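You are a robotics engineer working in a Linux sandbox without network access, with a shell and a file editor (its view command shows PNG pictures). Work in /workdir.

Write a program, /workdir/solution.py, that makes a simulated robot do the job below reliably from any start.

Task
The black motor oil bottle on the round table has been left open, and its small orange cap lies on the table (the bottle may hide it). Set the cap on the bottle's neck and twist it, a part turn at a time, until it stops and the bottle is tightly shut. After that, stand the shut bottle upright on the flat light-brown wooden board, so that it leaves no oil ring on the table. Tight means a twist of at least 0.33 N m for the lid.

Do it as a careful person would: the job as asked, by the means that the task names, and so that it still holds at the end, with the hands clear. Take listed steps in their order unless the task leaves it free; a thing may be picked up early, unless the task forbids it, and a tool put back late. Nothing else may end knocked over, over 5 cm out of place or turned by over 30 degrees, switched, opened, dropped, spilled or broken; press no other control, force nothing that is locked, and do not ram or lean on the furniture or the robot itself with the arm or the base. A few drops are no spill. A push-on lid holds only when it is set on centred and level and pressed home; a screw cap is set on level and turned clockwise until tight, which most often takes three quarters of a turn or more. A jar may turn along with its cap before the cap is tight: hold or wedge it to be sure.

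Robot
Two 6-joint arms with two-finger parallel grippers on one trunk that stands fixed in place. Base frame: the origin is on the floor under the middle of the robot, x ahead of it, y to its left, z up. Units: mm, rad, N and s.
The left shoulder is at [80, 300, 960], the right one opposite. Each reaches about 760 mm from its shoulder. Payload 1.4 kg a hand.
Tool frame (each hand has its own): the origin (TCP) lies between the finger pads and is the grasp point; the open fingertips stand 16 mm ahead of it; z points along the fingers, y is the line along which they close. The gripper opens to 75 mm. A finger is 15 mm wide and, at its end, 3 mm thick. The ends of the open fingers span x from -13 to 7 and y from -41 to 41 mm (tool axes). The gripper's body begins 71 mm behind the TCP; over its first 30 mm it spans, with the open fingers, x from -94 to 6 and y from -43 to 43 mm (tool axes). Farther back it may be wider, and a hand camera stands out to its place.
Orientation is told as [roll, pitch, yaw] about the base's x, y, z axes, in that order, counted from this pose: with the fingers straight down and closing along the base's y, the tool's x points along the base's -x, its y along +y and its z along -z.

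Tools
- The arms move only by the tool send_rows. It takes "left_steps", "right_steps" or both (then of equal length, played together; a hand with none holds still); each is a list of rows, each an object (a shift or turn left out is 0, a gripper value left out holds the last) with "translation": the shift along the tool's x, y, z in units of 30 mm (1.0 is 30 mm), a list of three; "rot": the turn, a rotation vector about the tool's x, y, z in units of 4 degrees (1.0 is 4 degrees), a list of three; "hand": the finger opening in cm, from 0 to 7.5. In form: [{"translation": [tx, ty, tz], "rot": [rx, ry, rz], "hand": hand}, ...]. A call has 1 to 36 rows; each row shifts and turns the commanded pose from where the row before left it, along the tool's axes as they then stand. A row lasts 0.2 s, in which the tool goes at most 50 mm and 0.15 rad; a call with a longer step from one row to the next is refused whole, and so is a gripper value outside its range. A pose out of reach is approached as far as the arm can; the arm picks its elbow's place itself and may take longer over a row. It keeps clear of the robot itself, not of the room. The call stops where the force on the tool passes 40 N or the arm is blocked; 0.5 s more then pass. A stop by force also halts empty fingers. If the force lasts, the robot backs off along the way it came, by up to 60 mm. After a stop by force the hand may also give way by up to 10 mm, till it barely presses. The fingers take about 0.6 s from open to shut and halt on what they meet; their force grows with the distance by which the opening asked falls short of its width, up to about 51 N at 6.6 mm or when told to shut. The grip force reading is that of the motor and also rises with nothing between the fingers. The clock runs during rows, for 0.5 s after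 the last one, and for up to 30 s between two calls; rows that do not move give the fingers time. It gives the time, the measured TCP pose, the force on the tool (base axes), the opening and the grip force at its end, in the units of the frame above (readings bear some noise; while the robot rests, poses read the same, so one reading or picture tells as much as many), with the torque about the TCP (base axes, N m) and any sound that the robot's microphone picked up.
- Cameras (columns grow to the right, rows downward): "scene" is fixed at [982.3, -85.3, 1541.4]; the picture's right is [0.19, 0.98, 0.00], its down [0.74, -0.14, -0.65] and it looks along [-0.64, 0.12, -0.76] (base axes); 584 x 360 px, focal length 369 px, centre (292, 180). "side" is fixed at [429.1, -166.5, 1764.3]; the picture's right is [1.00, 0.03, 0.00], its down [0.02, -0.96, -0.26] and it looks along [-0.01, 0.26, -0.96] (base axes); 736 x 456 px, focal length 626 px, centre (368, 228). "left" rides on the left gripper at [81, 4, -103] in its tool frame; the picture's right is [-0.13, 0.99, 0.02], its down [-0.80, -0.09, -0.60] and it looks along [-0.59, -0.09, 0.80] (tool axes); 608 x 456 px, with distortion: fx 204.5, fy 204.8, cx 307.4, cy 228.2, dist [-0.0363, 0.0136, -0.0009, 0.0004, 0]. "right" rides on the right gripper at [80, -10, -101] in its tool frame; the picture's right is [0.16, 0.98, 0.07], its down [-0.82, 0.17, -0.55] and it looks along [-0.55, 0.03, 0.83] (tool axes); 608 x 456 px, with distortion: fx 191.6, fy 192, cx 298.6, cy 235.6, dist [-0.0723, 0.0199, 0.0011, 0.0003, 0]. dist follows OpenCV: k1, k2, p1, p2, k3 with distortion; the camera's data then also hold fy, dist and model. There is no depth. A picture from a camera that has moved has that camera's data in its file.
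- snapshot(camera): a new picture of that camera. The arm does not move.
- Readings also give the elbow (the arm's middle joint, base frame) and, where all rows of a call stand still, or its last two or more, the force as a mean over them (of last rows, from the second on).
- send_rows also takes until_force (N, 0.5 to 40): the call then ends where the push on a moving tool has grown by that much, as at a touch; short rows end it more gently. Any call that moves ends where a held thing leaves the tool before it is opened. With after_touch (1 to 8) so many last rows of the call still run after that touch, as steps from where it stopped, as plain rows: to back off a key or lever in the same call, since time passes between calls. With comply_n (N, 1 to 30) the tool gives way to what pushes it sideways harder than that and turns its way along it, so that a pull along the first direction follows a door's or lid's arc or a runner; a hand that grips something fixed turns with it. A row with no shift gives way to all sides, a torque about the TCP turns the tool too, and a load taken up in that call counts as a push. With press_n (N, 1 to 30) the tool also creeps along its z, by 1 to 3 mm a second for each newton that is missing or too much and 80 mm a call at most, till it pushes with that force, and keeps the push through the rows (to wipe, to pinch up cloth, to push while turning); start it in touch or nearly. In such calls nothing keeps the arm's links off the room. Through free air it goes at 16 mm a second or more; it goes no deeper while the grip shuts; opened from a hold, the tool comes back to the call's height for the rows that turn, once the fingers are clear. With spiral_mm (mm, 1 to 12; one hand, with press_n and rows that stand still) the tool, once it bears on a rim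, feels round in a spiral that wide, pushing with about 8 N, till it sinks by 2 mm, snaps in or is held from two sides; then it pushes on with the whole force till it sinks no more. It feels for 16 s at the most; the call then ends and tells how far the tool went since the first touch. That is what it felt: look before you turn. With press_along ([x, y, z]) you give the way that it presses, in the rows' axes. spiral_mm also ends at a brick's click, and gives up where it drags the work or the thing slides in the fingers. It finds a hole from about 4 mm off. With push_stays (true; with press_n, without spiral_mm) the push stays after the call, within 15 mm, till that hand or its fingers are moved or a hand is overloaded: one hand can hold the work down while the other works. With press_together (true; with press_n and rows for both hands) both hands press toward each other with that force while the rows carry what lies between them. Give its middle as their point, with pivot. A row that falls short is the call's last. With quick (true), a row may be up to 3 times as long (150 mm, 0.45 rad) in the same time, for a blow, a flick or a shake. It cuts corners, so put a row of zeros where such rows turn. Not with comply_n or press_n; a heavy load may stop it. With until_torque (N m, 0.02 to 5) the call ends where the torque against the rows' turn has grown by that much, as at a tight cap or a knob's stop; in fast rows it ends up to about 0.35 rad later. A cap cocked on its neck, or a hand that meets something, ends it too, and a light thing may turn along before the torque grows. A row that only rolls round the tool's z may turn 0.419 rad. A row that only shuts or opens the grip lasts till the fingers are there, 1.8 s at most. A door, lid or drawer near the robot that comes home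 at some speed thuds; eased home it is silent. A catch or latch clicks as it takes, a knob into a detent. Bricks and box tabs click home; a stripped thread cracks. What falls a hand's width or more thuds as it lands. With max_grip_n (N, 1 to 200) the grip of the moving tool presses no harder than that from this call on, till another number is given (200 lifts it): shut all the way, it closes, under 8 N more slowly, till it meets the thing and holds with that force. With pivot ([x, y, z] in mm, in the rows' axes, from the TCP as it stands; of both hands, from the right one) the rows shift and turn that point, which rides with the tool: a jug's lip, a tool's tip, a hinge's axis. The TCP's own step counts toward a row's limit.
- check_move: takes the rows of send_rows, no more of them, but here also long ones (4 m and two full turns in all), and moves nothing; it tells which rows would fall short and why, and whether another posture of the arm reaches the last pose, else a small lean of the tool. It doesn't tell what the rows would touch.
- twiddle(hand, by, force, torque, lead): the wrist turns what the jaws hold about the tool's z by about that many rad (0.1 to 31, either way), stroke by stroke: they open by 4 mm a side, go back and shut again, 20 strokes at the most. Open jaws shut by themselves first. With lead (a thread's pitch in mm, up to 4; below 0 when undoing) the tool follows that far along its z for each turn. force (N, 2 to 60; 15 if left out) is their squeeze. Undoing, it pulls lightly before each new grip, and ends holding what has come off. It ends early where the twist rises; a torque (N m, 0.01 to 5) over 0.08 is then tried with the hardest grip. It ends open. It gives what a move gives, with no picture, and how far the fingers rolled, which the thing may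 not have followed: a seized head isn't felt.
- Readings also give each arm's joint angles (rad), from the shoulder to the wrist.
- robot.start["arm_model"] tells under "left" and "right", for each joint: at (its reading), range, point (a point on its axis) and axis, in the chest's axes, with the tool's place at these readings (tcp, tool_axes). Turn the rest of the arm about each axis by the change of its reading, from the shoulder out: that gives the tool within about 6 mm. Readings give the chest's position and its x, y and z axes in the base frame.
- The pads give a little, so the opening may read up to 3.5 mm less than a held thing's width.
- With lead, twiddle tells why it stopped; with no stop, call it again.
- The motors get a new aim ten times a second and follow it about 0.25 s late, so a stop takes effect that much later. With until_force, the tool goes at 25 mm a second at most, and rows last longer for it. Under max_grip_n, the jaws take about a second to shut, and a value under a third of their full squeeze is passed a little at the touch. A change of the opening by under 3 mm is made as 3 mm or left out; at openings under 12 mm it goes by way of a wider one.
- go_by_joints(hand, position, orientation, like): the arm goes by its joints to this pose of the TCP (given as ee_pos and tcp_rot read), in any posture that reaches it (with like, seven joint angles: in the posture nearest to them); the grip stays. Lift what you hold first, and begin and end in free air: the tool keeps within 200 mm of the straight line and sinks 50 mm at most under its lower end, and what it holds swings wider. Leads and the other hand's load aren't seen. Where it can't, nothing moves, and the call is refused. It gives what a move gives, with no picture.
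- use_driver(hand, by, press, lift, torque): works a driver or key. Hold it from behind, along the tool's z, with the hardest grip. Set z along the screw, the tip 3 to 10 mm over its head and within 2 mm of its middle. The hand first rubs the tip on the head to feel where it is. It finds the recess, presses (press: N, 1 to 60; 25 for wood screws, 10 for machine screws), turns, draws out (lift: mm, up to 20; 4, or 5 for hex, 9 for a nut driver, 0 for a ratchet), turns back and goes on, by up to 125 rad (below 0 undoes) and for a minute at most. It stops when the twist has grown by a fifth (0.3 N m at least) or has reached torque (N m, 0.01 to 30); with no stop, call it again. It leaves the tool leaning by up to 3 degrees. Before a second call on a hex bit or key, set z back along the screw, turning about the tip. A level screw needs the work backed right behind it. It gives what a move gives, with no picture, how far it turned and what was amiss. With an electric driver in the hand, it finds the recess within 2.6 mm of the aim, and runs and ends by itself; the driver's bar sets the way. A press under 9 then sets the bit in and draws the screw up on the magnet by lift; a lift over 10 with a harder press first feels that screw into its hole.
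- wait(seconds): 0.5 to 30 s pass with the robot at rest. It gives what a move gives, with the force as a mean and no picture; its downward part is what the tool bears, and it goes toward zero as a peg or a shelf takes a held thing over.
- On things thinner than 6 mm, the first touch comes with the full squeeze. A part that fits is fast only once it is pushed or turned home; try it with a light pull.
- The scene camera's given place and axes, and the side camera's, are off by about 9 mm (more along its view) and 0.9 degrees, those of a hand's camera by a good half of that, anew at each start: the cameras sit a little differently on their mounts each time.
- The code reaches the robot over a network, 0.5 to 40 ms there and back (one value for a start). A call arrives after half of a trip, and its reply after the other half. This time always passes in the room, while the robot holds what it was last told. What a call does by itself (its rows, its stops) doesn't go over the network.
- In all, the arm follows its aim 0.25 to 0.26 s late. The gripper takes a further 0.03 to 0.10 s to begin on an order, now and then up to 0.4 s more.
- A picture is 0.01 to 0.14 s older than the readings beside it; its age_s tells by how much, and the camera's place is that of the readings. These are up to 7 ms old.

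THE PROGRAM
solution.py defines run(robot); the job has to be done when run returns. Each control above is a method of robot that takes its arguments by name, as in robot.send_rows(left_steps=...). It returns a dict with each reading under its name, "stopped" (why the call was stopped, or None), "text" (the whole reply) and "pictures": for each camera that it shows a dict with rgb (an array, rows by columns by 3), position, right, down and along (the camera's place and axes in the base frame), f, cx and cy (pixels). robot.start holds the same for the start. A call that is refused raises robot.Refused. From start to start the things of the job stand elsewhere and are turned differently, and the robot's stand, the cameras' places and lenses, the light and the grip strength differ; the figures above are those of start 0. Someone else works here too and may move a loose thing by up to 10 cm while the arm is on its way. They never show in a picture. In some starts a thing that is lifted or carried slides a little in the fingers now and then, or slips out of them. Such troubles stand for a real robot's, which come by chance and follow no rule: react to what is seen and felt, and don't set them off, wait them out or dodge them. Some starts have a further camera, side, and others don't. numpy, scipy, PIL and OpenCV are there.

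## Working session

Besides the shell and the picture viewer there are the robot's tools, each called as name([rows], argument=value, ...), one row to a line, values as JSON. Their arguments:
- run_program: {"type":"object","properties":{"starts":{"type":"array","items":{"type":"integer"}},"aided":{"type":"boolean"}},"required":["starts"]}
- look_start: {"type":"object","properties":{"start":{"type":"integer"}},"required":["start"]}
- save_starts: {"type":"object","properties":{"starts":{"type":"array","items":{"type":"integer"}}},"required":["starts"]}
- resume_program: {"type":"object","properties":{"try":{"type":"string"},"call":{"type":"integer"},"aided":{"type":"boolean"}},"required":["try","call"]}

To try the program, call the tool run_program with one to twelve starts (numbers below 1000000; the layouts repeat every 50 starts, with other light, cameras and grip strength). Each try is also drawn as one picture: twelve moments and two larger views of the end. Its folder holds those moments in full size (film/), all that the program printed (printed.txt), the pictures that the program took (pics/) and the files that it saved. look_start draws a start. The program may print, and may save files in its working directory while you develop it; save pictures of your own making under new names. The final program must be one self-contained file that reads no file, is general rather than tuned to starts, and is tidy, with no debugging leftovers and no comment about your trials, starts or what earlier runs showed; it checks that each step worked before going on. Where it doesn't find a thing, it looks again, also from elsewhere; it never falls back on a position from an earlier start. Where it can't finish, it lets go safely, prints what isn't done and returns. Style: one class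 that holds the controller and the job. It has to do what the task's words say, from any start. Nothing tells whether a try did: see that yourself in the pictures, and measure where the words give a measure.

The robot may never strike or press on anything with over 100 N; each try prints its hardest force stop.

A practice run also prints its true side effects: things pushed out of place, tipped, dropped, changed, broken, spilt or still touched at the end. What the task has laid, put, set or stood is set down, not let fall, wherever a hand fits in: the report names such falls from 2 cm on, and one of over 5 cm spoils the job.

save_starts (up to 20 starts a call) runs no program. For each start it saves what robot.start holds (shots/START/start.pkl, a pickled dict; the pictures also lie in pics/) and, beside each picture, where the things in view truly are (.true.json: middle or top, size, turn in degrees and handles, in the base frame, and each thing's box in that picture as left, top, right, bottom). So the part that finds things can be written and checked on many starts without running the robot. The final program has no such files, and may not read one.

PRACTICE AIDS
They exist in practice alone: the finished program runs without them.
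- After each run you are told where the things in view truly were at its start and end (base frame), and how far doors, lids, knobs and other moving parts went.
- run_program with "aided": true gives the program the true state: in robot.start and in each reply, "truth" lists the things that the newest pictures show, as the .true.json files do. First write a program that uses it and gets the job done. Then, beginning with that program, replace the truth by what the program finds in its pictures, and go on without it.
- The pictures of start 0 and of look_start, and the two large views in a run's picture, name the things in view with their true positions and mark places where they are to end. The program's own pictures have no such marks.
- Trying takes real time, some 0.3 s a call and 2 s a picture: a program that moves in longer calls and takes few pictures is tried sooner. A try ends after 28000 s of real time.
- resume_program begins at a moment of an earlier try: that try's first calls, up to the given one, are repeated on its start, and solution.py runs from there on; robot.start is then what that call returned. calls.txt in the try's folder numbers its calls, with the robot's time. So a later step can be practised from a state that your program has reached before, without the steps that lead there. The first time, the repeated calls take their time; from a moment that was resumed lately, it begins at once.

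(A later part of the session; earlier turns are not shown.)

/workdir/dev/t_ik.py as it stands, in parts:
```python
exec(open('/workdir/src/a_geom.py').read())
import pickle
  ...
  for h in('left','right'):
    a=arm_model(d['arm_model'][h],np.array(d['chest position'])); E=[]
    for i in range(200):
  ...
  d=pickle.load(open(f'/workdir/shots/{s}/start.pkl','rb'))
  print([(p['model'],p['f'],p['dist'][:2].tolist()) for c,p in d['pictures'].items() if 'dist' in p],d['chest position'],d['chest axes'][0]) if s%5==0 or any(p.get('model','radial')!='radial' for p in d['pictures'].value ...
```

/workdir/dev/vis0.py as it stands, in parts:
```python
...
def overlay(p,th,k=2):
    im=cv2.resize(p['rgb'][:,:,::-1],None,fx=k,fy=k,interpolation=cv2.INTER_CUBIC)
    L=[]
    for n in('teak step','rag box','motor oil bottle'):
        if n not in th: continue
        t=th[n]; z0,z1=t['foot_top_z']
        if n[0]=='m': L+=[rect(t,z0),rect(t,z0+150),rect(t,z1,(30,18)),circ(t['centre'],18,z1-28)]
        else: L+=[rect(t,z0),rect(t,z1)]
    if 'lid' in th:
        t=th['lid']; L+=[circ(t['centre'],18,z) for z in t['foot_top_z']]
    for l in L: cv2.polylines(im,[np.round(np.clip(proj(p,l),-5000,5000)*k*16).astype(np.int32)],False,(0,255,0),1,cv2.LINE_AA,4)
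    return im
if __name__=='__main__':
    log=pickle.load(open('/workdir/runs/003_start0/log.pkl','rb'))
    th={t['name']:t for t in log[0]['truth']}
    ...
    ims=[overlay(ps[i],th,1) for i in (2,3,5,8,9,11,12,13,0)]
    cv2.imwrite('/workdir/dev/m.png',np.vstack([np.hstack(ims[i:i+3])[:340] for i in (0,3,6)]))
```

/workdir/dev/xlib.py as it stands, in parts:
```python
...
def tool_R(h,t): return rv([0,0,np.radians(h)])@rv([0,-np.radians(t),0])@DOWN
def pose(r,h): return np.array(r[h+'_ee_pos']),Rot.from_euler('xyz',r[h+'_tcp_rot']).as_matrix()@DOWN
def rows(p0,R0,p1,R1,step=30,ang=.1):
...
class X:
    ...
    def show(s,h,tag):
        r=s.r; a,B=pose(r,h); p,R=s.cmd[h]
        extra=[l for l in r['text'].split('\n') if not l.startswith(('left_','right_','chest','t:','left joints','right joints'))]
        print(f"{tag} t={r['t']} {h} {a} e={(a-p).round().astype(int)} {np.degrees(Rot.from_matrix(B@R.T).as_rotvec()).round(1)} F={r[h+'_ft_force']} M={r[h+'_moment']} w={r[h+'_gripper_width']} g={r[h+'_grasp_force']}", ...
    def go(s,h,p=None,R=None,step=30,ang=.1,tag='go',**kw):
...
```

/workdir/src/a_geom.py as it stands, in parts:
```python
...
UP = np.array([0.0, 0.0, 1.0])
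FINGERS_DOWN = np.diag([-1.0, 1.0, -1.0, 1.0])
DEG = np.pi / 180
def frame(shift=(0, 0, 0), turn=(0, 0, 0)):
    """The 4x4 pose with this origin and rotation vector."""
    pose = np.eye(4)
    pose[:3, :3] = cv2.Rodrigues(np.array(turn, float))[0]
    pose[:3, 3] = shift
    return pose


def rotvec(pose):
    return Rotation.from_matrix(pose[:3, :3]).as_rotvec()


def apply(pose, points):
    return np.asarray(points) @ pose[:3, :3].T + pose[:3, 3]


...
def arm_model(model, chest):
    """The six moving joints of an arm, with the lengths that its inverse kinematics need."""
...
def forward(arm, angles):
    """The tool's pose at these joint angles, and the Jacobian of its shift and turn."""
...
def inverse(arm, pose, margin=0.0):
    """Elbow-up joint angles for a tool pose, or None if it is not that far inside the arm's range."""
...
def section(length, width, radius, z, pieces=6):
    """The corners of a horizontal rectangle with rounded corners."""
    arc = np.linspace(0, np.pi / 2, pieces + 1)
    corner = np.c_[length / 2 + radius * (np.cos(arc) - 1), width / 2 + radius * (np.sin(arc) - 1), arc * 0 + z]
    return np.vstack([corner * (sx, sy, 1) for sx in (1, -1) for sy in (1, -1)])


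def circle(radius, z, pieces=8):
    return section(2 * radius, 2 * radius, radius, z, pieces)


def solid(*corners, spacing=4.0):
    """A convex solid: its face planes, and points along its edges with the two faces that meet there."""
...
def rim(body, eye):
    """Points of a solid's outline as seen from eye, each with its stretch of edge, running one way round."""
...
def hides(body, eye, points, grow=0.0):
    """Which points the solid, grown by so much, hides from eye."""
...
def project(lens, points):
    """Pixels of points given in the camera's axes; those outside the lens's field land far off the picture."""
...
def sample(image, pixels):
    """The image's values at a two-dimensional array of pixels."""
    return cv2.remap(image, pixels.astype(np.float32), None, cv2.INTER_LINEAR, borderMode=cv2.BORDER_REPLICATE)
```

run_program(starts=[0,7,21,30,35], aided=true)

```text
start 0: the program ran to its end; ended at 70 s after 44 calls; force stops 0; side effects: none; picture: runs/012_start0/film.png
truly, at the start (base frame, mm): motor oil bottle middle [493.0, -6.0, 840.0], turned -46.0 degrees; teak step middle [593.0, -83.0, 741.0], turned 47.0 degrees; rag bundle middle [673.0, 320.0, 812.0]; rag box middle [691.0, 274.0, 795.0], turned -83.0 degrees; lid middle [588.0, 87.0, 740.0], turned -95.0 degrees; trash bag roll middle [702.0, 224.0, 809.0], turned -83.0 degrees; chuck key middle [765.0, -101.0, 737.0], turned 157.0 degrees; service leaflet middle [802.0, -203.0, 729.0], its own corners [[724.0, -110.0, 729.0], [688.0, -245.0, 729.0], [881.0, -297.0, 729.0], [917.0, -162.0, 729.0]], 100% lying open; red caulk gun rod middle [735.0, 45.0, 759.0], slid to -0.0 (shut 0.0, open 160.0)
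truly, at the end (base frame, mm): motor oil bottle middle [493.0, -6.0, 840.0], turned -46.0 degrees; teak step middle [593.0, -83.0, 741.0], turned 47.0 degrees; lid middle [588.0, 87.0, 740.0], turned -95.0 degrees; rag bundle middle [673.0, 320.0, 812.0]; rag box middle [691.0, 274.0, 795.0], turned -83.0 degrees; trash bag roll middle [702.0, 224.0, 809.0], turned -83.0 degrees; red caulk gun rod middle [735.0, 45.0, 759.0], slid to -0.0 (shut 0.0, open 160.0); chuck key middle [765.0, -101.0, 737.0], turned 157.0 degrees; red caulk gun trigger middle [781.0, -64.0, 759.0], turned to -0.0 degrees (shut 0.0, open 24.0)
truly, parts that move: red caulk gun rod slides from 0 (shut) to 160 (open) mm: -0 at the start, -0 to -0 on the way, -0 at the end; red caulk gun trigger turns from 0 (shut) to 24 (open) degrees: -0 at the start, -0 to -0 on the way, -0 at the end

start 7: the program ran to its end; ended at 69 s after 44 calls; force stops 0; side effects: none; picture: runs/012_start7/film.png
truly, at the start (base frame, mm): motor oil bottle middle [425.0, 56.0, 843.0], turned -152.0 degrees; teak step middle [548.0, -81.0, 744.0], turned 40.0 degrees; rag bundle middle [682.0, 309.0, 815.0]; lid middle [573.0, 80.0, 743.0], turned -86.0 degrees; rag box middle [689.0, 261.0, 791.0], turned -90.0 degrees; trash bag roll middle [694.0, 215.0, 803.0], turned -90.0 degrees; service leaflet middle [741.0, -226.0, 732.0], its own corners [[675.0, -124.0, 732.0], [622.0, -253.0, 732.0], [807.0, -329.0, 732.0], [860.0, -199.0, 732.0]], 100% lying open; chuck key middle [716.0, -120.0, 740.0], turned 150.0 degrees; red caulk gun trigger middle [737.0, -85.0, 762.0], turned to -0.0 degrees (shut 0.0, open 24.0); red caulk gun rod middle [704.0, 28.0, 762.0], slid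 to -0.0 (shut 0.0, open 160.0)
truly, at the end (base frame, mm): motor oil bottle middle [425.0, 56.0, 843.0], turned -152.0 degrees; teak step middle [548.0, -81.0, 744.0], turned 40.0 degrees; lid middle [573.0, 80.0, 743.0], turned -86.0 degrees; rag bundle middle [682.0, 309.0, 815.0]; rag box middle [689.0, 261.0, 791.0], turned -90.0 degrees; trash bag roll middle [694.0, 215.0, 803.0], turned -90.0 degrees; red caulk gun rod middle [704.0, 28.0, 762.0], slid to -0.0 (shut 0.0, open 160.0); chuck key middle [716.0, -120.0, 740.0], turned 150.0 degrees; red caulk gun trigger middle [737.0, -85.0, 762.0], turned to -0.0 degrees (shut 0.0, open 24.0)
truly, parts that move: red caulk gun trigger turns from 0 (shut) to 24 (open) degrees: -0 at the start, -0 to -0 on the way, -0 at the end; red caulk gun rod slides from 0 (shut) to 160 (open) mm: -0 at the start, -0 to -0 on the way, -0 at the end

start 21: the program ran to its end; ended at 69 s after 44 calls; force stops 0; side effects: none; picture: runs/012_start21/film.png
truly, at the start (base frame, mm): motor oil bottle middle [484.0, 27.0, 839.0], turned 29.0 degrees; teak step middle [596.0, -105.0, 740.0], turned 41.0 degrees; rag bundle middle [718.0, 288.0, 811.0]; lid middle [611.0, 62.0, 739.0], turned -35.0 degrees; rag box middle [730.0, 240.0, 793.0], turned -89.0 degrees; trash bag roll middle [736.0, 191.0, 806.0], turned -89.0 degrees; chuck key middle [765.0, -140.0, 736.0], turned 151.0 degrees; service leaflet middle [792.0, -246.0, 728.0], its own corners [[723.0, -145.0, 728.0], [673.0, -275.0, 728.0], [860.0, -347.0, 728.0], [910.0, -216.0, 728.0]], 100% lying open
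truly, at the end (base frame, mm): motor oil bottle middle [484.0, 27.0, 839.0], turned 29.0 degrees; teak step middle [596.0, -105.0, 740.0], turned 41.0 degrees; lid middle [611.0, 62.0, 739.0], turned -35.0 degrees; rag bundle middle [718.0, 288.0, 811.0]; rag box middle [730.0, 240.0, 793.0], turned -89.0 degrees; red caulk gun rod middle [750.0, 8.0, 758.0], slid to -0.0 (shut 0.0, open 160.0); trash bag roll middle [736.0, 191.0, 806.0], turned -89.0 degrees; chuck key middle [765.0, -140.0, 736.0], turned 151.0 degrees; red caulk gun trigger middle [785.0, -105.0, 758.0], turned to -0.0 degrees (shut 0.0, open 24.0)
truly, parts that move: red caulk gun rod slides from 0 (shut) to 160 (open) mm: -0 at the start, -0 to -0 on the way, -0 at the end; red caulk gun trigger turns from 0 (shut) to 24 (open) degrees: -0 at the start, -0 to -0 on the way, -0 at the end

start 30: the program ran to its end; ended at 70 s after 44 calls; force stops 0; side effects: none; picture: runs/012_start30/film.png
truly, at the start (base frame, mm): motor oil bottle middle [459.0, 67.0, 848.0], turned -65.0 degrees; teak step middle [598.0, -63.0, 749.0], turned 48.0 degrees; rag bundle middle [673.0, 343.0, 820.0]; lid middle [584.0, 121.0, 748.0], turned -77.0 degrees; rag box middle [688.0, 296.0, 796.0], turned -82.0 degrees; trash bag roll middle [698.0, 252.0, 808.0], turned -82.0 degrees; red caulk gun rod middle [736.0, 68.0, 767.0], slid to -0.0 (shut 0.0, open 160.0)
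truly, at the end (base frame, mm): motor oil bottle middle [459.0, 67.0, 848.0], turned -65.0 degrees; teak step middle [598.0, -63.0, 749.0], turned 48.0 degrees; lid middle [584.0, 121.0, 748.0], turned -77.0 degrees; rag bundle middle [673.0, 343.0, 820.0]; rag box middle [688.0, 296.0, 796.0], turned -82.0 degrees; trash bag roll middle [698.0, 252.0, 808.0], turned -82.0 degrees; red caulk gun rod middle [736.0, 68.0, 767.0], slid to -0.0 (shut 0.0, open 160.0); chuck key middle [770.0, -77.0, 745.0], turned 158.0 degrees; red caulk gun trigger middle [785.0, -39.0, 767.0], turned to -0.0 degrees (shut 0.0, open 24.0)
truly, parts that move: red caulk gun rod slides from 0 (shut) to 160 (open) mm: -0 at the start, -0 to -0 on the way, -0 at the end; red caulk gun trigger turns from 0 (shut) to 24 (open) degrees: -0 at the start, -0 to -0 on the way, -0 at the end

start 35: the program ran to its end; ended at 71 s after 44 calls; force stops 0; side effects: none; picture: runs/012_start35/film.png
truly, at the start (base frame, mm): motor oil bottle middle [456.0, -8.0, 835.0], turned -10.0 degrees; teak step middle [582.0, -87.0, 736.0], turned 46.0 degrees; rag bundle middle [673.0, 315.0, 807.0]; rag box middle [686.0, 268.0, 784.0], turned -84.0 degrees; lid middle [594.0, 95.0, 735.0], turned -96.0 degrees; trash bag roll middle [695.0, 223.0, 796.0], turned -84.0 degrees; chuck key middle [754.0, -108.0, 732.0], turned 156.0 degrees; service leaflet middle [790.0, -211.0, 724.0], its own corners [[713.0, -116.0, 724.0], [674.0, -251.0, 724.0], [867.0, -306.0, 724.0], [905.0, -171.0, 724.0]], 100% lying open; red caulk gun rod middle [726.0, 38.0, 754.0], slid to -0.0 (shut 0.0, open 160.0)
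truly, at the end (base frame, mm): motor oil bottle middle [456.0, -8.0, 835.0], turned -10.0 degrees; teak step middle [582.0, -87.0, 736.0], turned 46.0 degrees; rag bundle middle [673.0, 315.0, 807.0]; lid middle [594.0, 95.0, 735.0], turned -96.0 degrees; rag box middle [686.0, 268.0, 784.0], turned -84.0 degrees; trash bag roll middle [695.0, 223.0, 796.0], turned -84.0 degrees; red caulk gun rod middle [726.0, 38.0, 754.0], slid to -0.0 (shut 0.0, open 160.0); chuck key middle [754.0, -108.0, 732.0], turned 156.0 degrees; red caulk gun trigger middle [771.0, -71.0, 754.0], turned to -0.0 degrees (shut 0.0, open 24.0)
truly, parts that move: red caulk gun rod slides from 0 (shut) to 160 (open) mm: -0 at the start, -0 to -0 on the way, -0 at the end; red caulk gun trigger turns from 0 (shut) to 24 (open) degrees: -0 at the start, -0 to -0 on the way, -0 at the end
```

```bash
cd /workdir && cat runs/012_start21/out.txt | cut -c1-200 | head -14; grep -c unreach runs/012*/out.txt; grep "'" runs/012*/out.txt | cut -c1-300
```

```text
left [ 0.5 -0.3 -6.1  0.4 -1.4  4.4] [ 0.9 -0.9  1.6] []
left [ 1.2  1.5 -7.5  3.8  2.6 -4.8] [ 0.3 -0.1  1.3] []
left [ 2.2  5.4  0.9  9.1  1.3 -1.5] [-2.2  0.2 -3.5] []
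left [ 2.3 -0.5 -1.8  0.9  2.6  2. ] [-0.3 -0.2  0.3] []
left [-1.8  5.4  1.9 -1.9 -0.7 -3.5] [ 0.6  0.2 -3.2] []
left [-1.1 -2.7  4.2 -4.  -5.5 -1.8] [-0.2 -0.3  0.1] []
left [ 0.2  1.4  8.9 -2.9 -0.7 -1.5] [-0.8  0.3 -3.6] []
left [ 0.   1.3  1.7  1.5 -0.4  2.3] [-0.5  0.6 -1.4] []
left [ 7.5  6.7 -4.1  3.4  0.6  5.4] [ 0.1 -2.5 -0.8] []
left [ 0.1  1.5 10.3 -1.5 -4.1  0.2] [-3.6 -0.8 -3.4] []
left [-0.4 -6.1  7.6  0.2  1.6 -2. ] [-2.5 -0.6 -1. ] []
right [-5.  -3.7 -7.4 10.8 -5.5 -1.3] [-0.7 -1.1  2.7] []
right [  4.9   7.9 -13.8   6.7   7.7   4.8] [0.4 1.5 0.4] []
right [  0.7   5.3 -11.2   6.4   1.7   3.1] [0.4 0.4 1.1] []
runs/012_start0/out.txt:0
runs/012_start21/out.txt:0
runs/012_start30/out.txt:0
runs/012_start35/out.txt:0
runs/012_start7/out.txt:0
```

```bash
cd /workdir && cat > dev/ba.py <<'E'
exec(open('/workdir/src/a_geom.py').read())
import pickle,sys
from scipy.optimize import least_squares
np.set_printoptions(precision=1,suppress=True,linewidth=200)
P0=dict(L=103,W=62,r=15,zs=150,zn=193,sn=.29,st=.29,foot=.93,zf=5,rr=18,zr=195,rt=1.5,top=223,cr=18,ch=22,cc=1,TR=395,TT=25)
def verts(P):
    s=lambda k,z: section(P['L']*k,P['W']*k,P['r']*k,z)
    return dict(body=np.vstack([s(P['foot'],0),s(1,P['zf']),s(1,P['zs']),s(P['sn'],P['zn'])]),neck=np.vstack([s(P['st'],P['zr']),s(P['st'],P['top'])]),
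      ring=np.vstack([circle(P['rr']-P['rt']*(1-np.cos(a)),P['zr']+P['rt']*np.sin(a)) for a in(-1.3,-.45,.45,1.3)]),
      cap=np.vstack([circle(P['cr'],0),circle(P['cr'],P['ch']-P['cc']),circle(P['cr']-P['cc'],P['ch'])]),
      board=np.vstack([section(220,120,.5,0,1),section(220,120,.5,25,1)]),table=np.vstack([circle(P['TR'],0,24),circle(P['TR'],-P['TT'],24)]))
OWN=dict(body='bottle',neck='bottle',ring='bottle',cap='cap',board='board',table='table')
def lens_of(p): return (p['f'],p.get('fy',p['f']),p['cx'],p['cy']),p.get('dist',np.zeros(5))
def cam_of(p): return frame(p['position'],rotvec(np.array([p['right'],p['down'],p['along']]).T))
def tool_of(r,h): return frame(r[h+'_ee_pos'],Rotation.from_euler('xyz',r[h+'_tcp_rot']).as_rotvec())@FINGERS_DOWN
def poses_of(th):
    O={k:frame(th[n]['centre'][:2]+[th[n]['foot_top_z'][0]],th[n]['yaw']*DEG*UP) for k,n in(('bottle','motor oil bottle'),('cap','lid'),('board','teak step'))}
    b=th['rag box']; O['table']=frame(apply(frame(b['centre'][:2]+[b['foot_top_z'][0]],(b['yaw']+83)*DEG*UP),[101,-174,0]))
    return O
def hand_solids(w):
    f=[solid(np.array([[x,s*(w/2+y),z] for x,y,z in[(-13,0,16),(7,0,16),(-13,3,16),(7,3,16),(8,0,-70),(-90,0,-70),(8,22,-70),(-90,22,-70)]])) for s in(1,-1)]
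    return f+[solid(np.array([[x,y,z] for x in(-94,8) for y in(-45,45) for z in(-68,-240)]))]
def rays(lens,uv):
    (fx,fy,cx,cy),d=lens
    p=cv2.undistortPointsIter((uv+.5).reshape(-1,1,2),np.array([[fx,0,cx],[0,fy,cy],[0,0,1.]]),np.array(d,float),None,None,(3,30,1e-6)).reshape(-1,2)
    p=np.c_[p,np.ones(len(p))]; return p/np.linalg.norm(p,axis=1)[:,None]
def edges(v,C,S,O,reach,parts):
    out=[]; Ci=np.linalg.inv(C)
    for n in parts:
        M=Ci@O[OWN[n]]; X,D=rim(S[n],np.linalg.inv(M)[:3,3]); Xc=apply(M,X); uv=project(v['lens'],Xc); t=project(v['lens'],apply(M,X+D*.1))-uv
        ln=np.linalg.norm(t,axis=1); t/=ln[:,None]+1e-9; nr=np.c_[t[:,1],-t[:,0]]
        H,W=v['rgb'].shape[:2]; ok=(uv>4).all(1)&(uv[:,0]<W-5)&(uv[:,1]<H-5)&(Xc[:,2]>10)
        for m in S:
            if m not in(n,'ring','table'):
                Mi=np.linalg.inv(Ci@O[OWN[m]]); ok&=~hides(S[m],Mi[:3,3],apply(Mi,Xc*(3 if {m,n}=={'body','neck'} else 1)),.3)
        for b in v['hand']: ok&=~hides(b,v['mount'][:3,3],apply(v['mount'],Xc),5)
        if not ok.any(): continue
        X,uv,nr,t,ln=X[ok],uv[ok],nr[ok],t[ok],ln[ok]
        s=np.arange(-reach-1,reach+1.01,.5)
        pr=np.mean([sample(v['rgb'],uv[:,None]+nr[:,None]*s[None,:,None]+k*t[:,None]) for k in(-1,0,1)],0)
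        a,b=pr[:,:-4],pr[:,4:]; s=s[2:-2]
        if n in('body','neck'):
            g=(b-a)@[.3,.59,.11]; w=1/(1+(a.max(2)/90)**4)
        else: g=np.linalg.norm(b-a,axis=2)/1.7; w=1/(1+np.exp(-((a[...,0]-a[...,2])/(a.sum(2)+10)-(.05 if n=='board' else .15))*20))
        pk=np.zeros(g.shape,bool); pk[:,1:-1]=(g[:,1:-1]>=g[:,2:])&(g[:,1:-1]>g[:,:-2])
        sc=np.where(pk&(g*w>5),np.minimum(g*w,40)*np.exp(-.5*(s/reach*1.5)**2),0); i=sc.argmax(1); k=np.arange(len(i)); ok=sc[k,i]>0; i=np.clip(i,1,len(s)-2)
        d=s[i]+.25*(g[k,i-1]-g[k,i+1])/np.minimum(g[k,i-1]+g[k,i+1]-2*g[k,i],-1e-6)
        out.append(dict(n=n,X=X[ok],uv=(uv+nr*d[:,None])[ok],nr=nr[ok],w=np.sqrt(np.minimum(ln[ok]*10/3,1))*(.4 if n=='table' else 1),all=uv,d=d[ok]))
    return out
def fitcam(v,S,O,sched=(14,14,10,7,5,3,2,2)):
    C=v['C']
    for reach in sched:
        E=edges(v,C,S,O,reach,[n for n in S if reach<6 or n not in('ring',)])
        def f(x):
            Ci=np.linalg.inv(C@frame(x[:3],x[3:]/200))
            return np.concatenate([((project(v['lens'],apply(Ci@O[OWN[e['n']]],e['X']))-e['uv'])*e['nr']).sum(1)*e['w'] for e in E]+[x/5])
        x=least_squares(f,np.zeros(6),loss='cauchy',f_scale=reach/4,max_nfev=8).x; C=C@frame(x[:3],x[3:]/200)
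    v['C']=C; v['E']=edges(v,C,S,O,2.5,list(S))
def draw(v,k=1):
    im=cv2.resize(v['rgb'][:,:,::-1].astype(np.uint8),None,fx=k,fy=k,interpolation=cv2.INTER_CUBIC)
    for e in v['E']:
        for u in e['all']: im[int((u[1]+.5)*k),int((u[0]+.5)*k)]=(0,255,0)
    return im
def load(d):
    log=pickle.load(open(d+'/log.pkl','rb')); O=poses_of({t['name']:t for t in log[0]['truth']}); V=[]
    for r in log:
        st=r.get('state',r)
        for c,p in r['pictures'].items():
            v=dict(cam=c,rgb=p['rgb'].astype(np.float32),lens=lens_of(p),C0=cam_of(p),C=cam_of(p),hand=[],st={k:x for k,x in st.items() if k!='pictures'},sg=r.get('sg'))
            if c in('left','right'): v['tool']=tool_of(st,c); v['mount']=np.linalg.inv(v['tool'])@v['C0']; v['hand']=hand_solids(st[c+'_gripper_width'])
            V.append(v)
    return O,V,log[0]
def solids(P): return {n:solid(x,spacing=dict(table=12,body=4,board=5).get(n,2)) for n,x in verts(P).items()}
if __name__=='__main__':
    S=solids(P0); O,V,_=load(sys.argv[1])
    for v in V:
        fitcam(v,S,O); D=v['C']@np.linalg.inv(v['C0']); p=v.get('tool',v['C0'])[:3,3]
        print(v['cam'],apply(D,p)-p,rotvec(D)/DEG,{e['n']:f"{(abs(e['d'])<1).sum()}/{len(e['all'])}" for e in v['E']})
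    ims=[draw(V[i])[:300] for i in(5,6,7,9,13,14,15,17,23)]
    cv2.imwrite('/workdir/dev/m.png',np.vstack([np.hstack(ims[i:i+3]) for i in(0,3,6)]))
E
time python3 dev/ba.py runs/012_start21
```

```text
scene [23.4 44.9 38. ] [-0.8  1.3  0.1] {'body': '66/147', 'neck': '45/55', 'ring': '21/43', 'cap': '21/84', 'board': '110/131', 'table': '33/51'}
right [ 0.5  0.6 -0.5] [0.  1.7 0.5] {'body': '60/114', 'cap': '74/86', 'board': '65/66', 'table': '46/80'}
left [-6.3  3.9 -3.1] [-0.8 -1.  -1.5] {'body': '109/150', 'neck': '32/47', 'ring': '8/46', 'board': '34/37', 'table': '35/53'}
side [  8.2 -24.4  17.5] [ 1.5  0.5 -0.2] {'body': '57/76', 'ring': '53/63', 'cap': '25/84', 'board': '107/150', 'table': '40/82'}
left [-9.2  7.   0.4] [ 0.3 -1.  -1.2] {'body': '110/119', 'neck': '26/27', 'ring': '3/35', 'cap': '74/77', 'board': '36/41', 'table': '93/127'}
left [-7.7  5.7  1. ] [ 0.2 -0.8 -1.4] {'body': '122/152', 'neck': '51/55', 'ring': '7/44', 'cap': '71/84', 'board': '86/98', 'table': '55/133'}
left [-18.4   9.7   5.6] [ 0.1 -0.6  1.1] {'body': '44/116', 'neck': '40/58', 'ring': '31/43', 'cap': '6/57', 'board': '52/74', 'table': '65/117'}
left [-1.4  3.8  3.9] [ 0.6 -0.9 -1.5] {'body': '48/81', 'neck': '26/56', 'ring': '1/42', 'board': '61/71', 'table': '30/52'}
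left [-8.8  6.4  0.9] [ 0.7 -1.1 -1.1] {'body': '49/108', 'neck': '55/57', 'ring': '9/44', 'cap': '29/58', 'board': '70/75', 'table': '55/114'}
left [-10.3  -2.2   0.5] [ 1.  -0.6 -0.7] {'body': '32/90', 'neck': '41/57', 'ring': '13/52', 'board': '93/105', 'table': '56/148'}
left [-13.9   5.7   2.4] [ 0.5 -1.  -0.3] {'body': '42/112', 'neck': '56/57', 'ring': '16/43', 'cap': '20/56', 'board': '70/73', 'table': '58/114'}
left [-8.2  5.3 -2.6] [ 0.8 -1.4 -1. ] {'body': '69/95', 'neck': '52/60', 'ring': '10/44', 'cap': '72/86', 'board': '53/59', 'table': '41/113'}
left [-9.6  4.7 -0.3] [ 0.3 -1.2 -1.4] {'body': '105/115', 'neck': '22/23', 'ring': '3/29', 'cap': '71/75', 'board': '29/39', 'table': '90/128'}
left [-7.  10.3 -1.5] [-0.1 -1.4 -1.8] {'body': '49/52', 'cap': '80/86', 'board': '53/53', 'table': '67/121'}
left [-1.3  4.2 -5.4] [ 0.6 -1.6 -1.2] {'body': '109/113', 'neck': '44/45', 'ring': '10/31', 'cap': '77/86', 'board': '59/68', 'table': '51/111'}
right [-4.3 -1.8  0. ] [-1.1  1.6  0.2] {'body': '84/107', 'cap': '83/86', 'board': '147/150', 'table': '95/146'}
right [-4.2 -5.8 -0.2] [-0.9  0.8 -0.1] {'body': '67/141', 'neck': '54/58', 'ring': '18/51', 'cap': '24/59', 'board': '74/85', 'table': '33/121'}
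right [  2.2 -21.9   3.9] [-0.7  1.9  4.4] {'body': '39/116', 'neck': '35/59', 'ring': '24/43', 'cap': '74/86', 'table': '7/55'}
right [-3.9 -6.4 -1. ] [-1.   0.9 -0.1] {'body': '65/141', 'neck': '54/58', 'ring': '21/52', 'cap': '35/60', 'board': '73/87', 'table': '36/121'}
right [-2.2 -3.4  2.1] [-2.   0.5  1.1] {'body': '58/119', 'neck': '45/59', 'ring': '11/50', 'board': '105/110', 'table': '63/164'}
right [-4.9 -3.8 -0.8] [-1.2  0.8  0.1] {'body': '66/141', 'neck': '56/58', 'ring': '19/52', 'cap': '34/60', 'board': '73/87', 'table': '42/119'}
right [-4.  -2.8 -2.1] [-1.7  1.1  0.2] {'body': '82/144', 'neck': '44/60', 'ring': '18/53', 'cap': '55/69', 'board': '129/136', 'table': '101/148'}
right [-1.1 -0.1 -6.9] [-1.2  1.  -0.3] {'body': '77/141', 'neck': '54/60', 'ring': '17/48', 'cap': '65/65', 'board': '91/107', 'table': '54/107'}
right [ 1.4  0.2 -2.4] [-1.5  1.3  1.2] {'body': '94/141', 'neck': '47/59', 'ring': '16/40', 'cap': '78/86', 'board': '4/16', 'table': '26/45'}
right [ 0.8 -4.1 -6.4] [-1.5  1.4  0.1] {'body': '73/140', 'neck': '37/58', 'ring': '9/45', 'cap': '64/65', 'board': '58/73', 'table': '67/88'}
right [-0.9 -3.4 -2.3] [-2.4  0.7  0.3] {'body': '79/142', 'neck': '35/58', 'ring': '11/47', 'board': '90/91', 'table': '69/125'}
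real	0m3.563s
user	0m3.614s
sys	0m0.080s
```

View /workdir/dev/m.png

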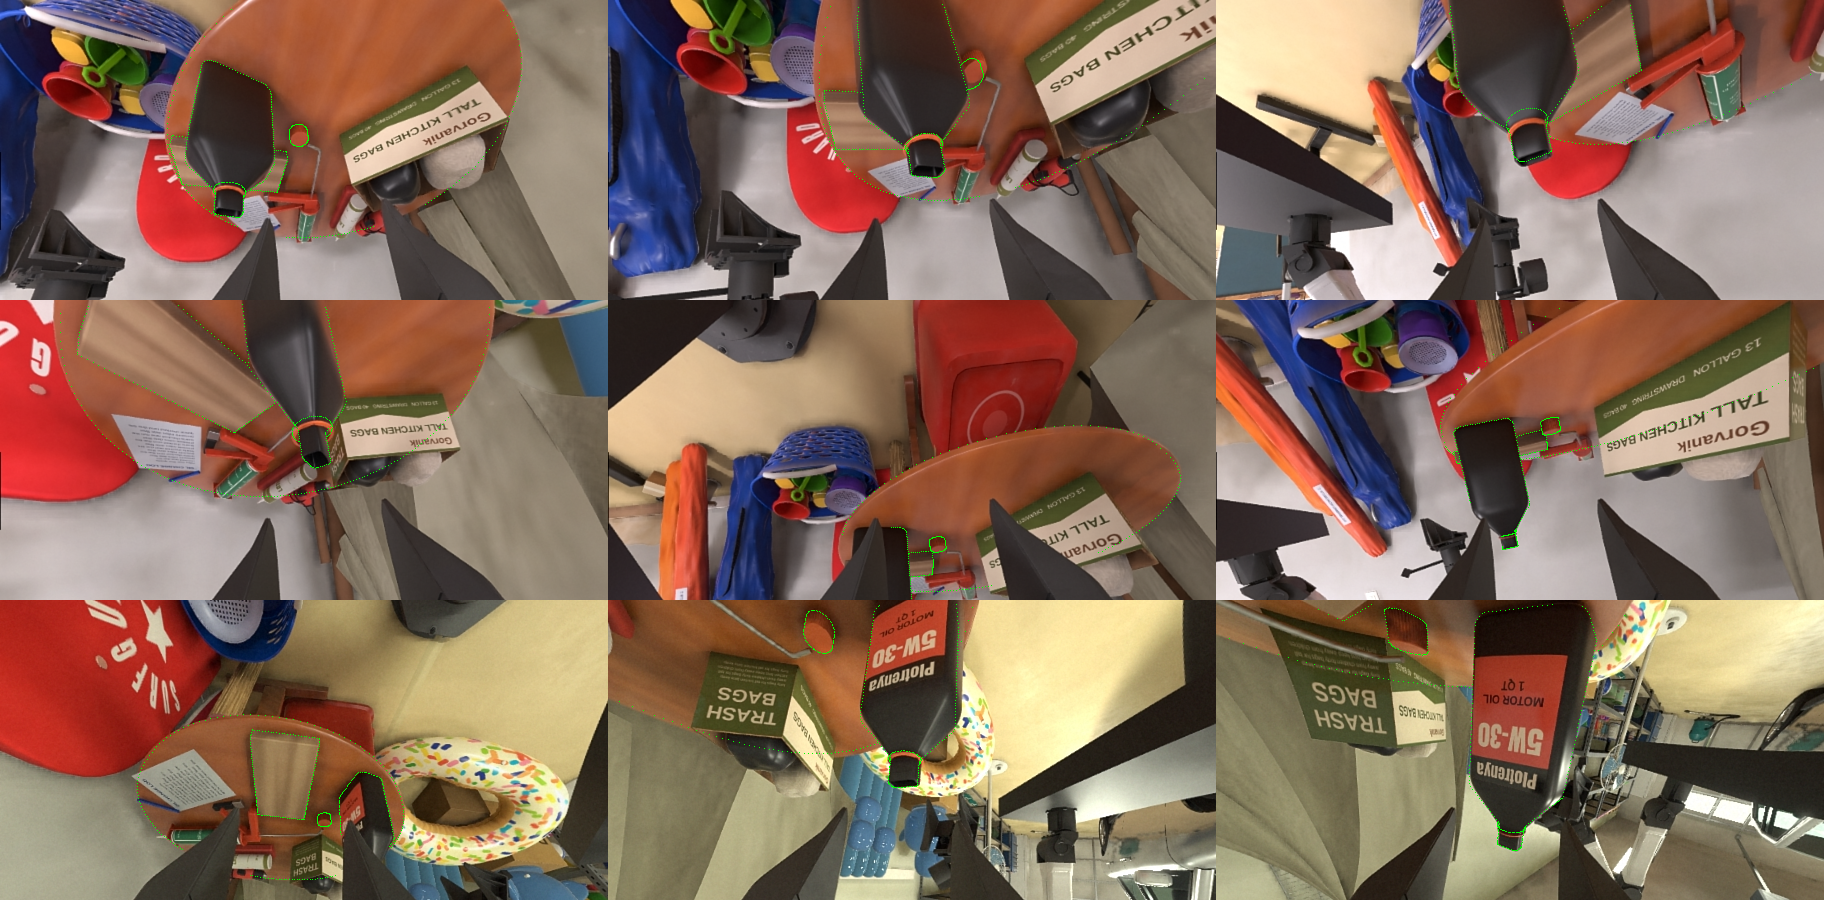

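```bash
cd /workdir && cat > dev/ba2.py <<'E'
import sys; sys.path.insert(0,'/workdir/dev')
from ba import *
def hull_res(Vc,R,f):
    u=Vc/np.linalg.norm(Vc,axis=1)[:,None]
    eq=ConvexHull(np.vstack([u,[0,0,0]]),qhull_options='QJ').equations; eq=eq[abs(eq[:,3])<1e-6,:3]
    return (R@eq.T).max(1)*f
def res(v,W,O,x):
    Ci=np.linalg.inv(v['C']@frame(x[:3],x[3:]/200))
    return [hull_res(apply(Ci@O[OWN[e['n']]],W[e['n']]),e['R'],v['lens'][0][0])*e['w'] for e in v['E']]
if __name__=='__main__':
  P=dict(P0,zr=197,zn=195,r=14,TR=397,rr=17.5); keys=[k for k in P if k not in('top',)]
  runs=[load(f'/workdir/runs/012_start{s}') for s in(0,7,21,30,35)]
  for it in range(5):
    S=solids(P); W=verts(P); dW=[]
    for k in keys:
        h=.002 if k in('sn','st','foot') else .1; dW.append((h,verts(dict(P,**{k:P[k]+h}))))
    n=len(keys); H=np.eye(n+10)*1e-3; g=np.zeros(n+10); RR={}
    for ri,(O,V,_) in enumerate(runs):
        for v in V:
            if not v['hand']: continue
            v['C']=v['C0']; fitcam(v,S,O)
            if it<2: v['E']=edges(v,v['C'],S,O,4,list(S))
            v['E']=[e for e in v['E'] if len(e['d'])>3]
            if not v['E']: continue
            for e in v['E']: e['R']=rays(v['lens'],e['uv'])
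            z=np.zeros(6); rl=res(v,W,O,z); r=np.concatenate(rl)
            for e,a in zip(v['E'],rl): RR.setdefault(e['n'],[]).extend(a/e['w'])
            J=np.zeros((len(r),n+10)); Ci=np.linalg.inv(v['C']); f=v['lens'][0][0]
            for j,(h,W2) in enumerate(dW):
                J[:,j]=np.concatenate([a*0 if np.array_equal(W2[e['n']],W[e['n']]) else hull_res(apply(Ci@O[OWN[e['n']]],W2[e['n']]),e['R'],f)*e['w']-a for e,a in zip(v['E'],rl)])
            for j in(0,1): J[:,n+2*ri+j]=np.concatenate([a*0 if e['n']!='table' else hull_res(apply(Ci@frame(np.eye(3)[j]*.1)@O['table'],W['table']),e['R'],f)*e['w']-a for e,a in zip(v['E'],rl)])
            Jc=np.array([np.concatenate(res(v,W,O,np.eye(6)[j]*.1))-r for j in range(6)]).T
            w=1/(1+(r/(.6 if it<2 else .3))**2); A=np.linalg.inv(Jc.T@(Jc*w[:,None])+1e-5*np.eye(6)); B=J.T@(Jc*w[:,None])
            H+=J.T@(J*w[:,None])-B@A@B.T; g+=J.T@(r*w)-B@A@Jc.T@(r*w)
    d=-np.linalg.solve(H,g)*1.4
    for j,k in enumerate(keys): P[k]+=d[j]*dW[j][0]
    P['cc']=max(P['cc'],.1)
    for ri,(O,V,_) in enumerate(runs): O['table'][:2,3]+=d[n+2*ri:n+2*ri+2]*.1
    print({k:round(float(x),3) for k,x in P.items()},{k:(round(float(np.median(a)),2),round(float(np.median(np.abs(a))),2)) for k,a in RR.items()},flush=True)
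  S=solids(P)
  for O,V,s0 in runs:
    for v in V: v['C']=v['C0']; fitcam(v,S,O); v['rgb']=v['rgb'].astype(np.uint8)
    s0.pop('pictures')
  pickle.dump((P,runs),open('/workdir/dev/ba.pkl','wb'))
E
time OMP_NUM_THREADS=1 python3 dev/ba2.py
```

```text
{'L': 102.389, 'W': 60.378, 'r': 15.181, 'zs': 146.856, 'zn': 194.238, 'sn': 0.318, 'st': 0.287, 'foot': 0.929, 'zf': 4.889, 'rr': 17.662, 'zr': 198.455, 'rt': 0.056, 'top': 223.0, 'cr': 17.719, 'ch': 22.553, 'cc': 0.76, 'TR': 395.1, 'TT': 20.372} {'body': (-0.3, 0.52), 'ring': (-0.17, 0.84), 'board': (-0.06, 0.24), 'table': (0.13, 0.62), 'neck': (-0.11, 0.39), 'cap': (0.06, 0.44)}
{'L': 102.178, 'W': 59.072, 'r': 14.865, 'zs': 145.835, 'zn': 194.646, 'sn': 0.316, 'st': 0.287, 'foot': 0.928, 'zf': 4.559, 'rr': 18.038, 'zr': 198.934, 'rt': -0.278, 'top': 223.0, 'cr': 17.649, 'ch': 22.619, 'cc': 0.642, 'TR': 394.489, 'TT': 17.956} {'body': (-0.14, 0.31), 'ring': (0.03, 0.35), 'board': (-0.12, 0.26), 'table': (0.02, 0.43), 'neck': (-0.01, 0.27), 'cap': (-0.0, 0.29)}
{'L': 102.277, 'W': 58.954, 'r': 14.979, 'zs': 145.881, 'zn': 194.886, 'sn': 0.314, 'st': 0.288, 'foot': 0.927, 'zf': 4.539, 'rr': 18.225, 'zr': 199.218, 'rt': -0.067, 'top': 223.0, 'cr': 17.66, 'ch': 22.432, 'cc': 0.466, 'TR': 394.186, 'TT': 17.678} {'body': (-0.02, 0.26), 'neck': (-0.02, 0.27), 'ring': (-0.09, 0.25), 'board': (-0.13, 0.24), 'table': (0.01, 0.33), 'cap': (-0.01, 0.24)}
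{'L': 102.345, 'W': 58.921, 'r': 15.086, 'zs': 145.863, 'zn': 194.942, 'sn': 0.314, 'st': 0.287, 'foot': 0.926, 'zf': 4.605, 'rr': 18.255, 'zr': 199.264, 'rt': 0.002, 'top': 223.0, 'cr': 17.648, 'ch': 22.398, 'cc': 0.403, 'TR': 394.067, 'TT': 17.608} {'body': (-0.02, 0.26), 'neck': (0.01, 0.26), 'ring': (-0.02, 0.22), 'board': (-0.14, 0.24), 'table': (-0.0, 0.33), 'cap': (-0.01, 0.23)}
{'L': 102.376, 'W': 58.902, 'r': 15.125, 'zs': 145.846, 'zn': 194.956, 'sn': 0.314, 'st': 0.287, 'foot': 0.926, 'zf': 4.643, 'rr': 18.259, 'zr': 199.255, 'rt': 0.007, 'top': 223.0, 'cr': 17.637, 'ch': 22.402, 'cc': 0.374, 'TR': 394.032, 'TT': 17.547} {'body': (-0.01, 0.25), 'neck': (0.01, 0.26), 'ring': (0.0, 0.21), 'board': (-0.14, 0.24), 'table': (-0.0, 0.32), 'cap': (-0.01, 0.23)}
real	1m30.412s
user	1m29.905s
sys	0m0.476s
```

```bash
cd /workdir && cat > dev/ba3.py <<'E'
import sys; sys.path.insert(0,'/workdir/dev')
from ba import *
P,runs=pickle.load(open('/workdir/dev/ba.pkl','rb'))
for ri,(O,V,s0) in enumerate(runs):
  for h in('left','right'):
    A=arm_model(s0['arm_model'][h],np.array(s0['chest position'])); Vs=[v for v in V if v['cam']==h]
    for v in Vs: v['q']=inverse(A,v['tool']); v['sup']=sum((abs(e['d'])<1).sum() for e in v['E'])/sum(len(e['all']) for e in v['E'])
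    Vs=[v for v in Vs if v['sup']>.62]
    def f(x):
        r=[]
        for v in Vs:
            sg=v['sg'] if v['sg'] is not None else np.zeros(6)
            T=forward(A,v['q']+(x[6:12]-x[12:18]*sg)*DEG)[0]; C=T@frame(x[:3])@v['mount']@frame(turn=x[3:6]*DEG); D=v['C']@np.linalg.inv(C); p=T[:3,3]
            r.append(np.r_[apply(D,p)-p,rotvec(D)/DEG*4])
        return np.r_[np.ravel(r),x[:3]/3,x[3:6]/.3,x[6:12]/2,x[12:]/.5]
    x=least_squares(f,np.zeros(18),loss='soft_l1',f_scale=2).x; r=f(x)[:-18].reshape(-1,6)/[1,1,1,4,4,4]
    print(ri,h,len(Vs),'mount',x[:6],'joints',x[6:12],'play',x[12:].round(2).tolist(),'rms',np.sqrt((r**2).mean(0)).round(2).tolist())
    if ri==2 and h=='left': print(r)
E
python3 dev/ba3.py
```

```text
0 left 8 mount [ 20.4  -0.3 -11.2  -0.5   0.9   0.6] joints [ 0.7 -0.4  0.6 -3.4 -0.4 -1.1] play [0.1, 0.01, 0.07, 0.03, -0.04, -0.04] rms [2.08, 2.07, 3.18, 0.27, 0.16, 0.25]
0 right 11 mount [ 7.8  2.9 -8.7 -0.7 -0.1 -0. ] joints [-0.3 -1.1  1.3 -1.  -0.2  4.5] play [0.14, 0.02, 0.1, 0.13, 0.18, 0.19] rms [3.65, 3.04, 2.23, 0.33, 0.32, 1.74]
1 left 12 mount [ 4.6 -2.7  0.6 -0.2  0.3  0.2] joints [ 0.   0.6 -0.6  1.3  0.8  1. ] play [0.12, 0.1, -0.04, 0.02, 0.01, 0.17] rms [0.75, 0.75, 0.64, 0.27, 0.16, 0.15]
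1 right 11 mount [-3.8  1.9  5.9 -0.3  0.6  0.2] joints [-0.7  0.9 -0.7  2.3 -0.3 -4.3] play [0.04, 0.0, -0.1, 0.09, 0.05, 0.14] rms [2.5, 3.08, 2.08, 0.48, 0.24, 0.88]
2 left 12 mount [ 7.5  1.1 -0.8 -0.3  0.1  0.1] joints [ 0.3 -0.3  0.2 -0.2  0.  -1.5] play [0.14, 0.01, -0.02, 0.03, 0.04, 0.09] rms [0.94, 0.52, 1.15, 0.25, 0.15, 0.16]
[[ 2.9  0.8 -3.5 -0.6 -0.2 -0. ]
 [-0.4  0.9  0.1 -0.1  0.   0. ]
 [-0.4  0.8 -0.4 -0.3  0.   0.2]
 [-0.7  0.1  0.1  0.3  0.1 -0.1]
 [-0.9 -0.1 -0.6  0.1  0.1  0.4]
 [-0.2 -0.1  0.1  0.2  0.  -0.1]
 [-0.6 -0.4  0.6  0.  -0.3  0.2]
 [-0.2 -0.5 -0.1  0.3 -0.  -0.2]
 [-0.6 -0.5  0.5  0.2 -0.1 -0.1]
 [-0.2  0.7  0.8 -0.  -0.  -0. ]
 [ 0.  -0.1 -1.2 -0.  -0.4  0.1]
 [ 0.2  0.2  0.4 -0.  -0.1 -0.1]]
2 right 11 mount [-1.8  0.9  0.5 -0.2  0.5  0.3] joints [-0.1  0.9 -1.2  2.2  0.9 -0.7] play [0.21, -0.02, -0.13, -0.0, 0.14, 0.11] rms [1.65, 1.57, 2.55, 0.36, 0.16, 0.16]
3 left 10 mount [10.7 -3.4 -0.9 -0.2  0.1  0.3] joints [-0.6 -0.1 -0.  -0.  -2.1 -2.1] play [0.14, 0.05, -0.07, -0.02, 0.1, 0.03] rms [0.63, 0.59, 0.78, 0.17, 0.13, 0.15]
3 right 12 mount [ 2.  -0.9 -5.1 -0.4 -0.1  0. ] joints [-0.4 -0.2  0.5 -0.1 -1.4 -0.1] play [0.18, 0.01, 0.16, 0.2, 0.27, 0.21] rms [2.13, 1.56, 5.71, 0.82, 0.48, 0.57]
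4 left 11 mount [ 3.4 -1.7 -2.1 -0.5 -0.2 -0.1] joints [-0.6  0.9 -0.7  1.8 -1.1 -0.5] play [0.13, 0.06, -0.11, -0.03, 0.02, 0.02] rms [1.51, 1.78, 2.23, 0.34, 0.27, 0.1]
4 right 4 mount [ 5.6  6.7 -8.5 -0.3 -0.1 -0.2] joints [ 0.2 -1.5 -1.  -0.  -0.4  2.9] play [0.24, -0.03, 0.34, 0.38, 0.23, 0.15] rms [1.29, 1.34, 1.9, 0.13, 0.12, 0.34]
```

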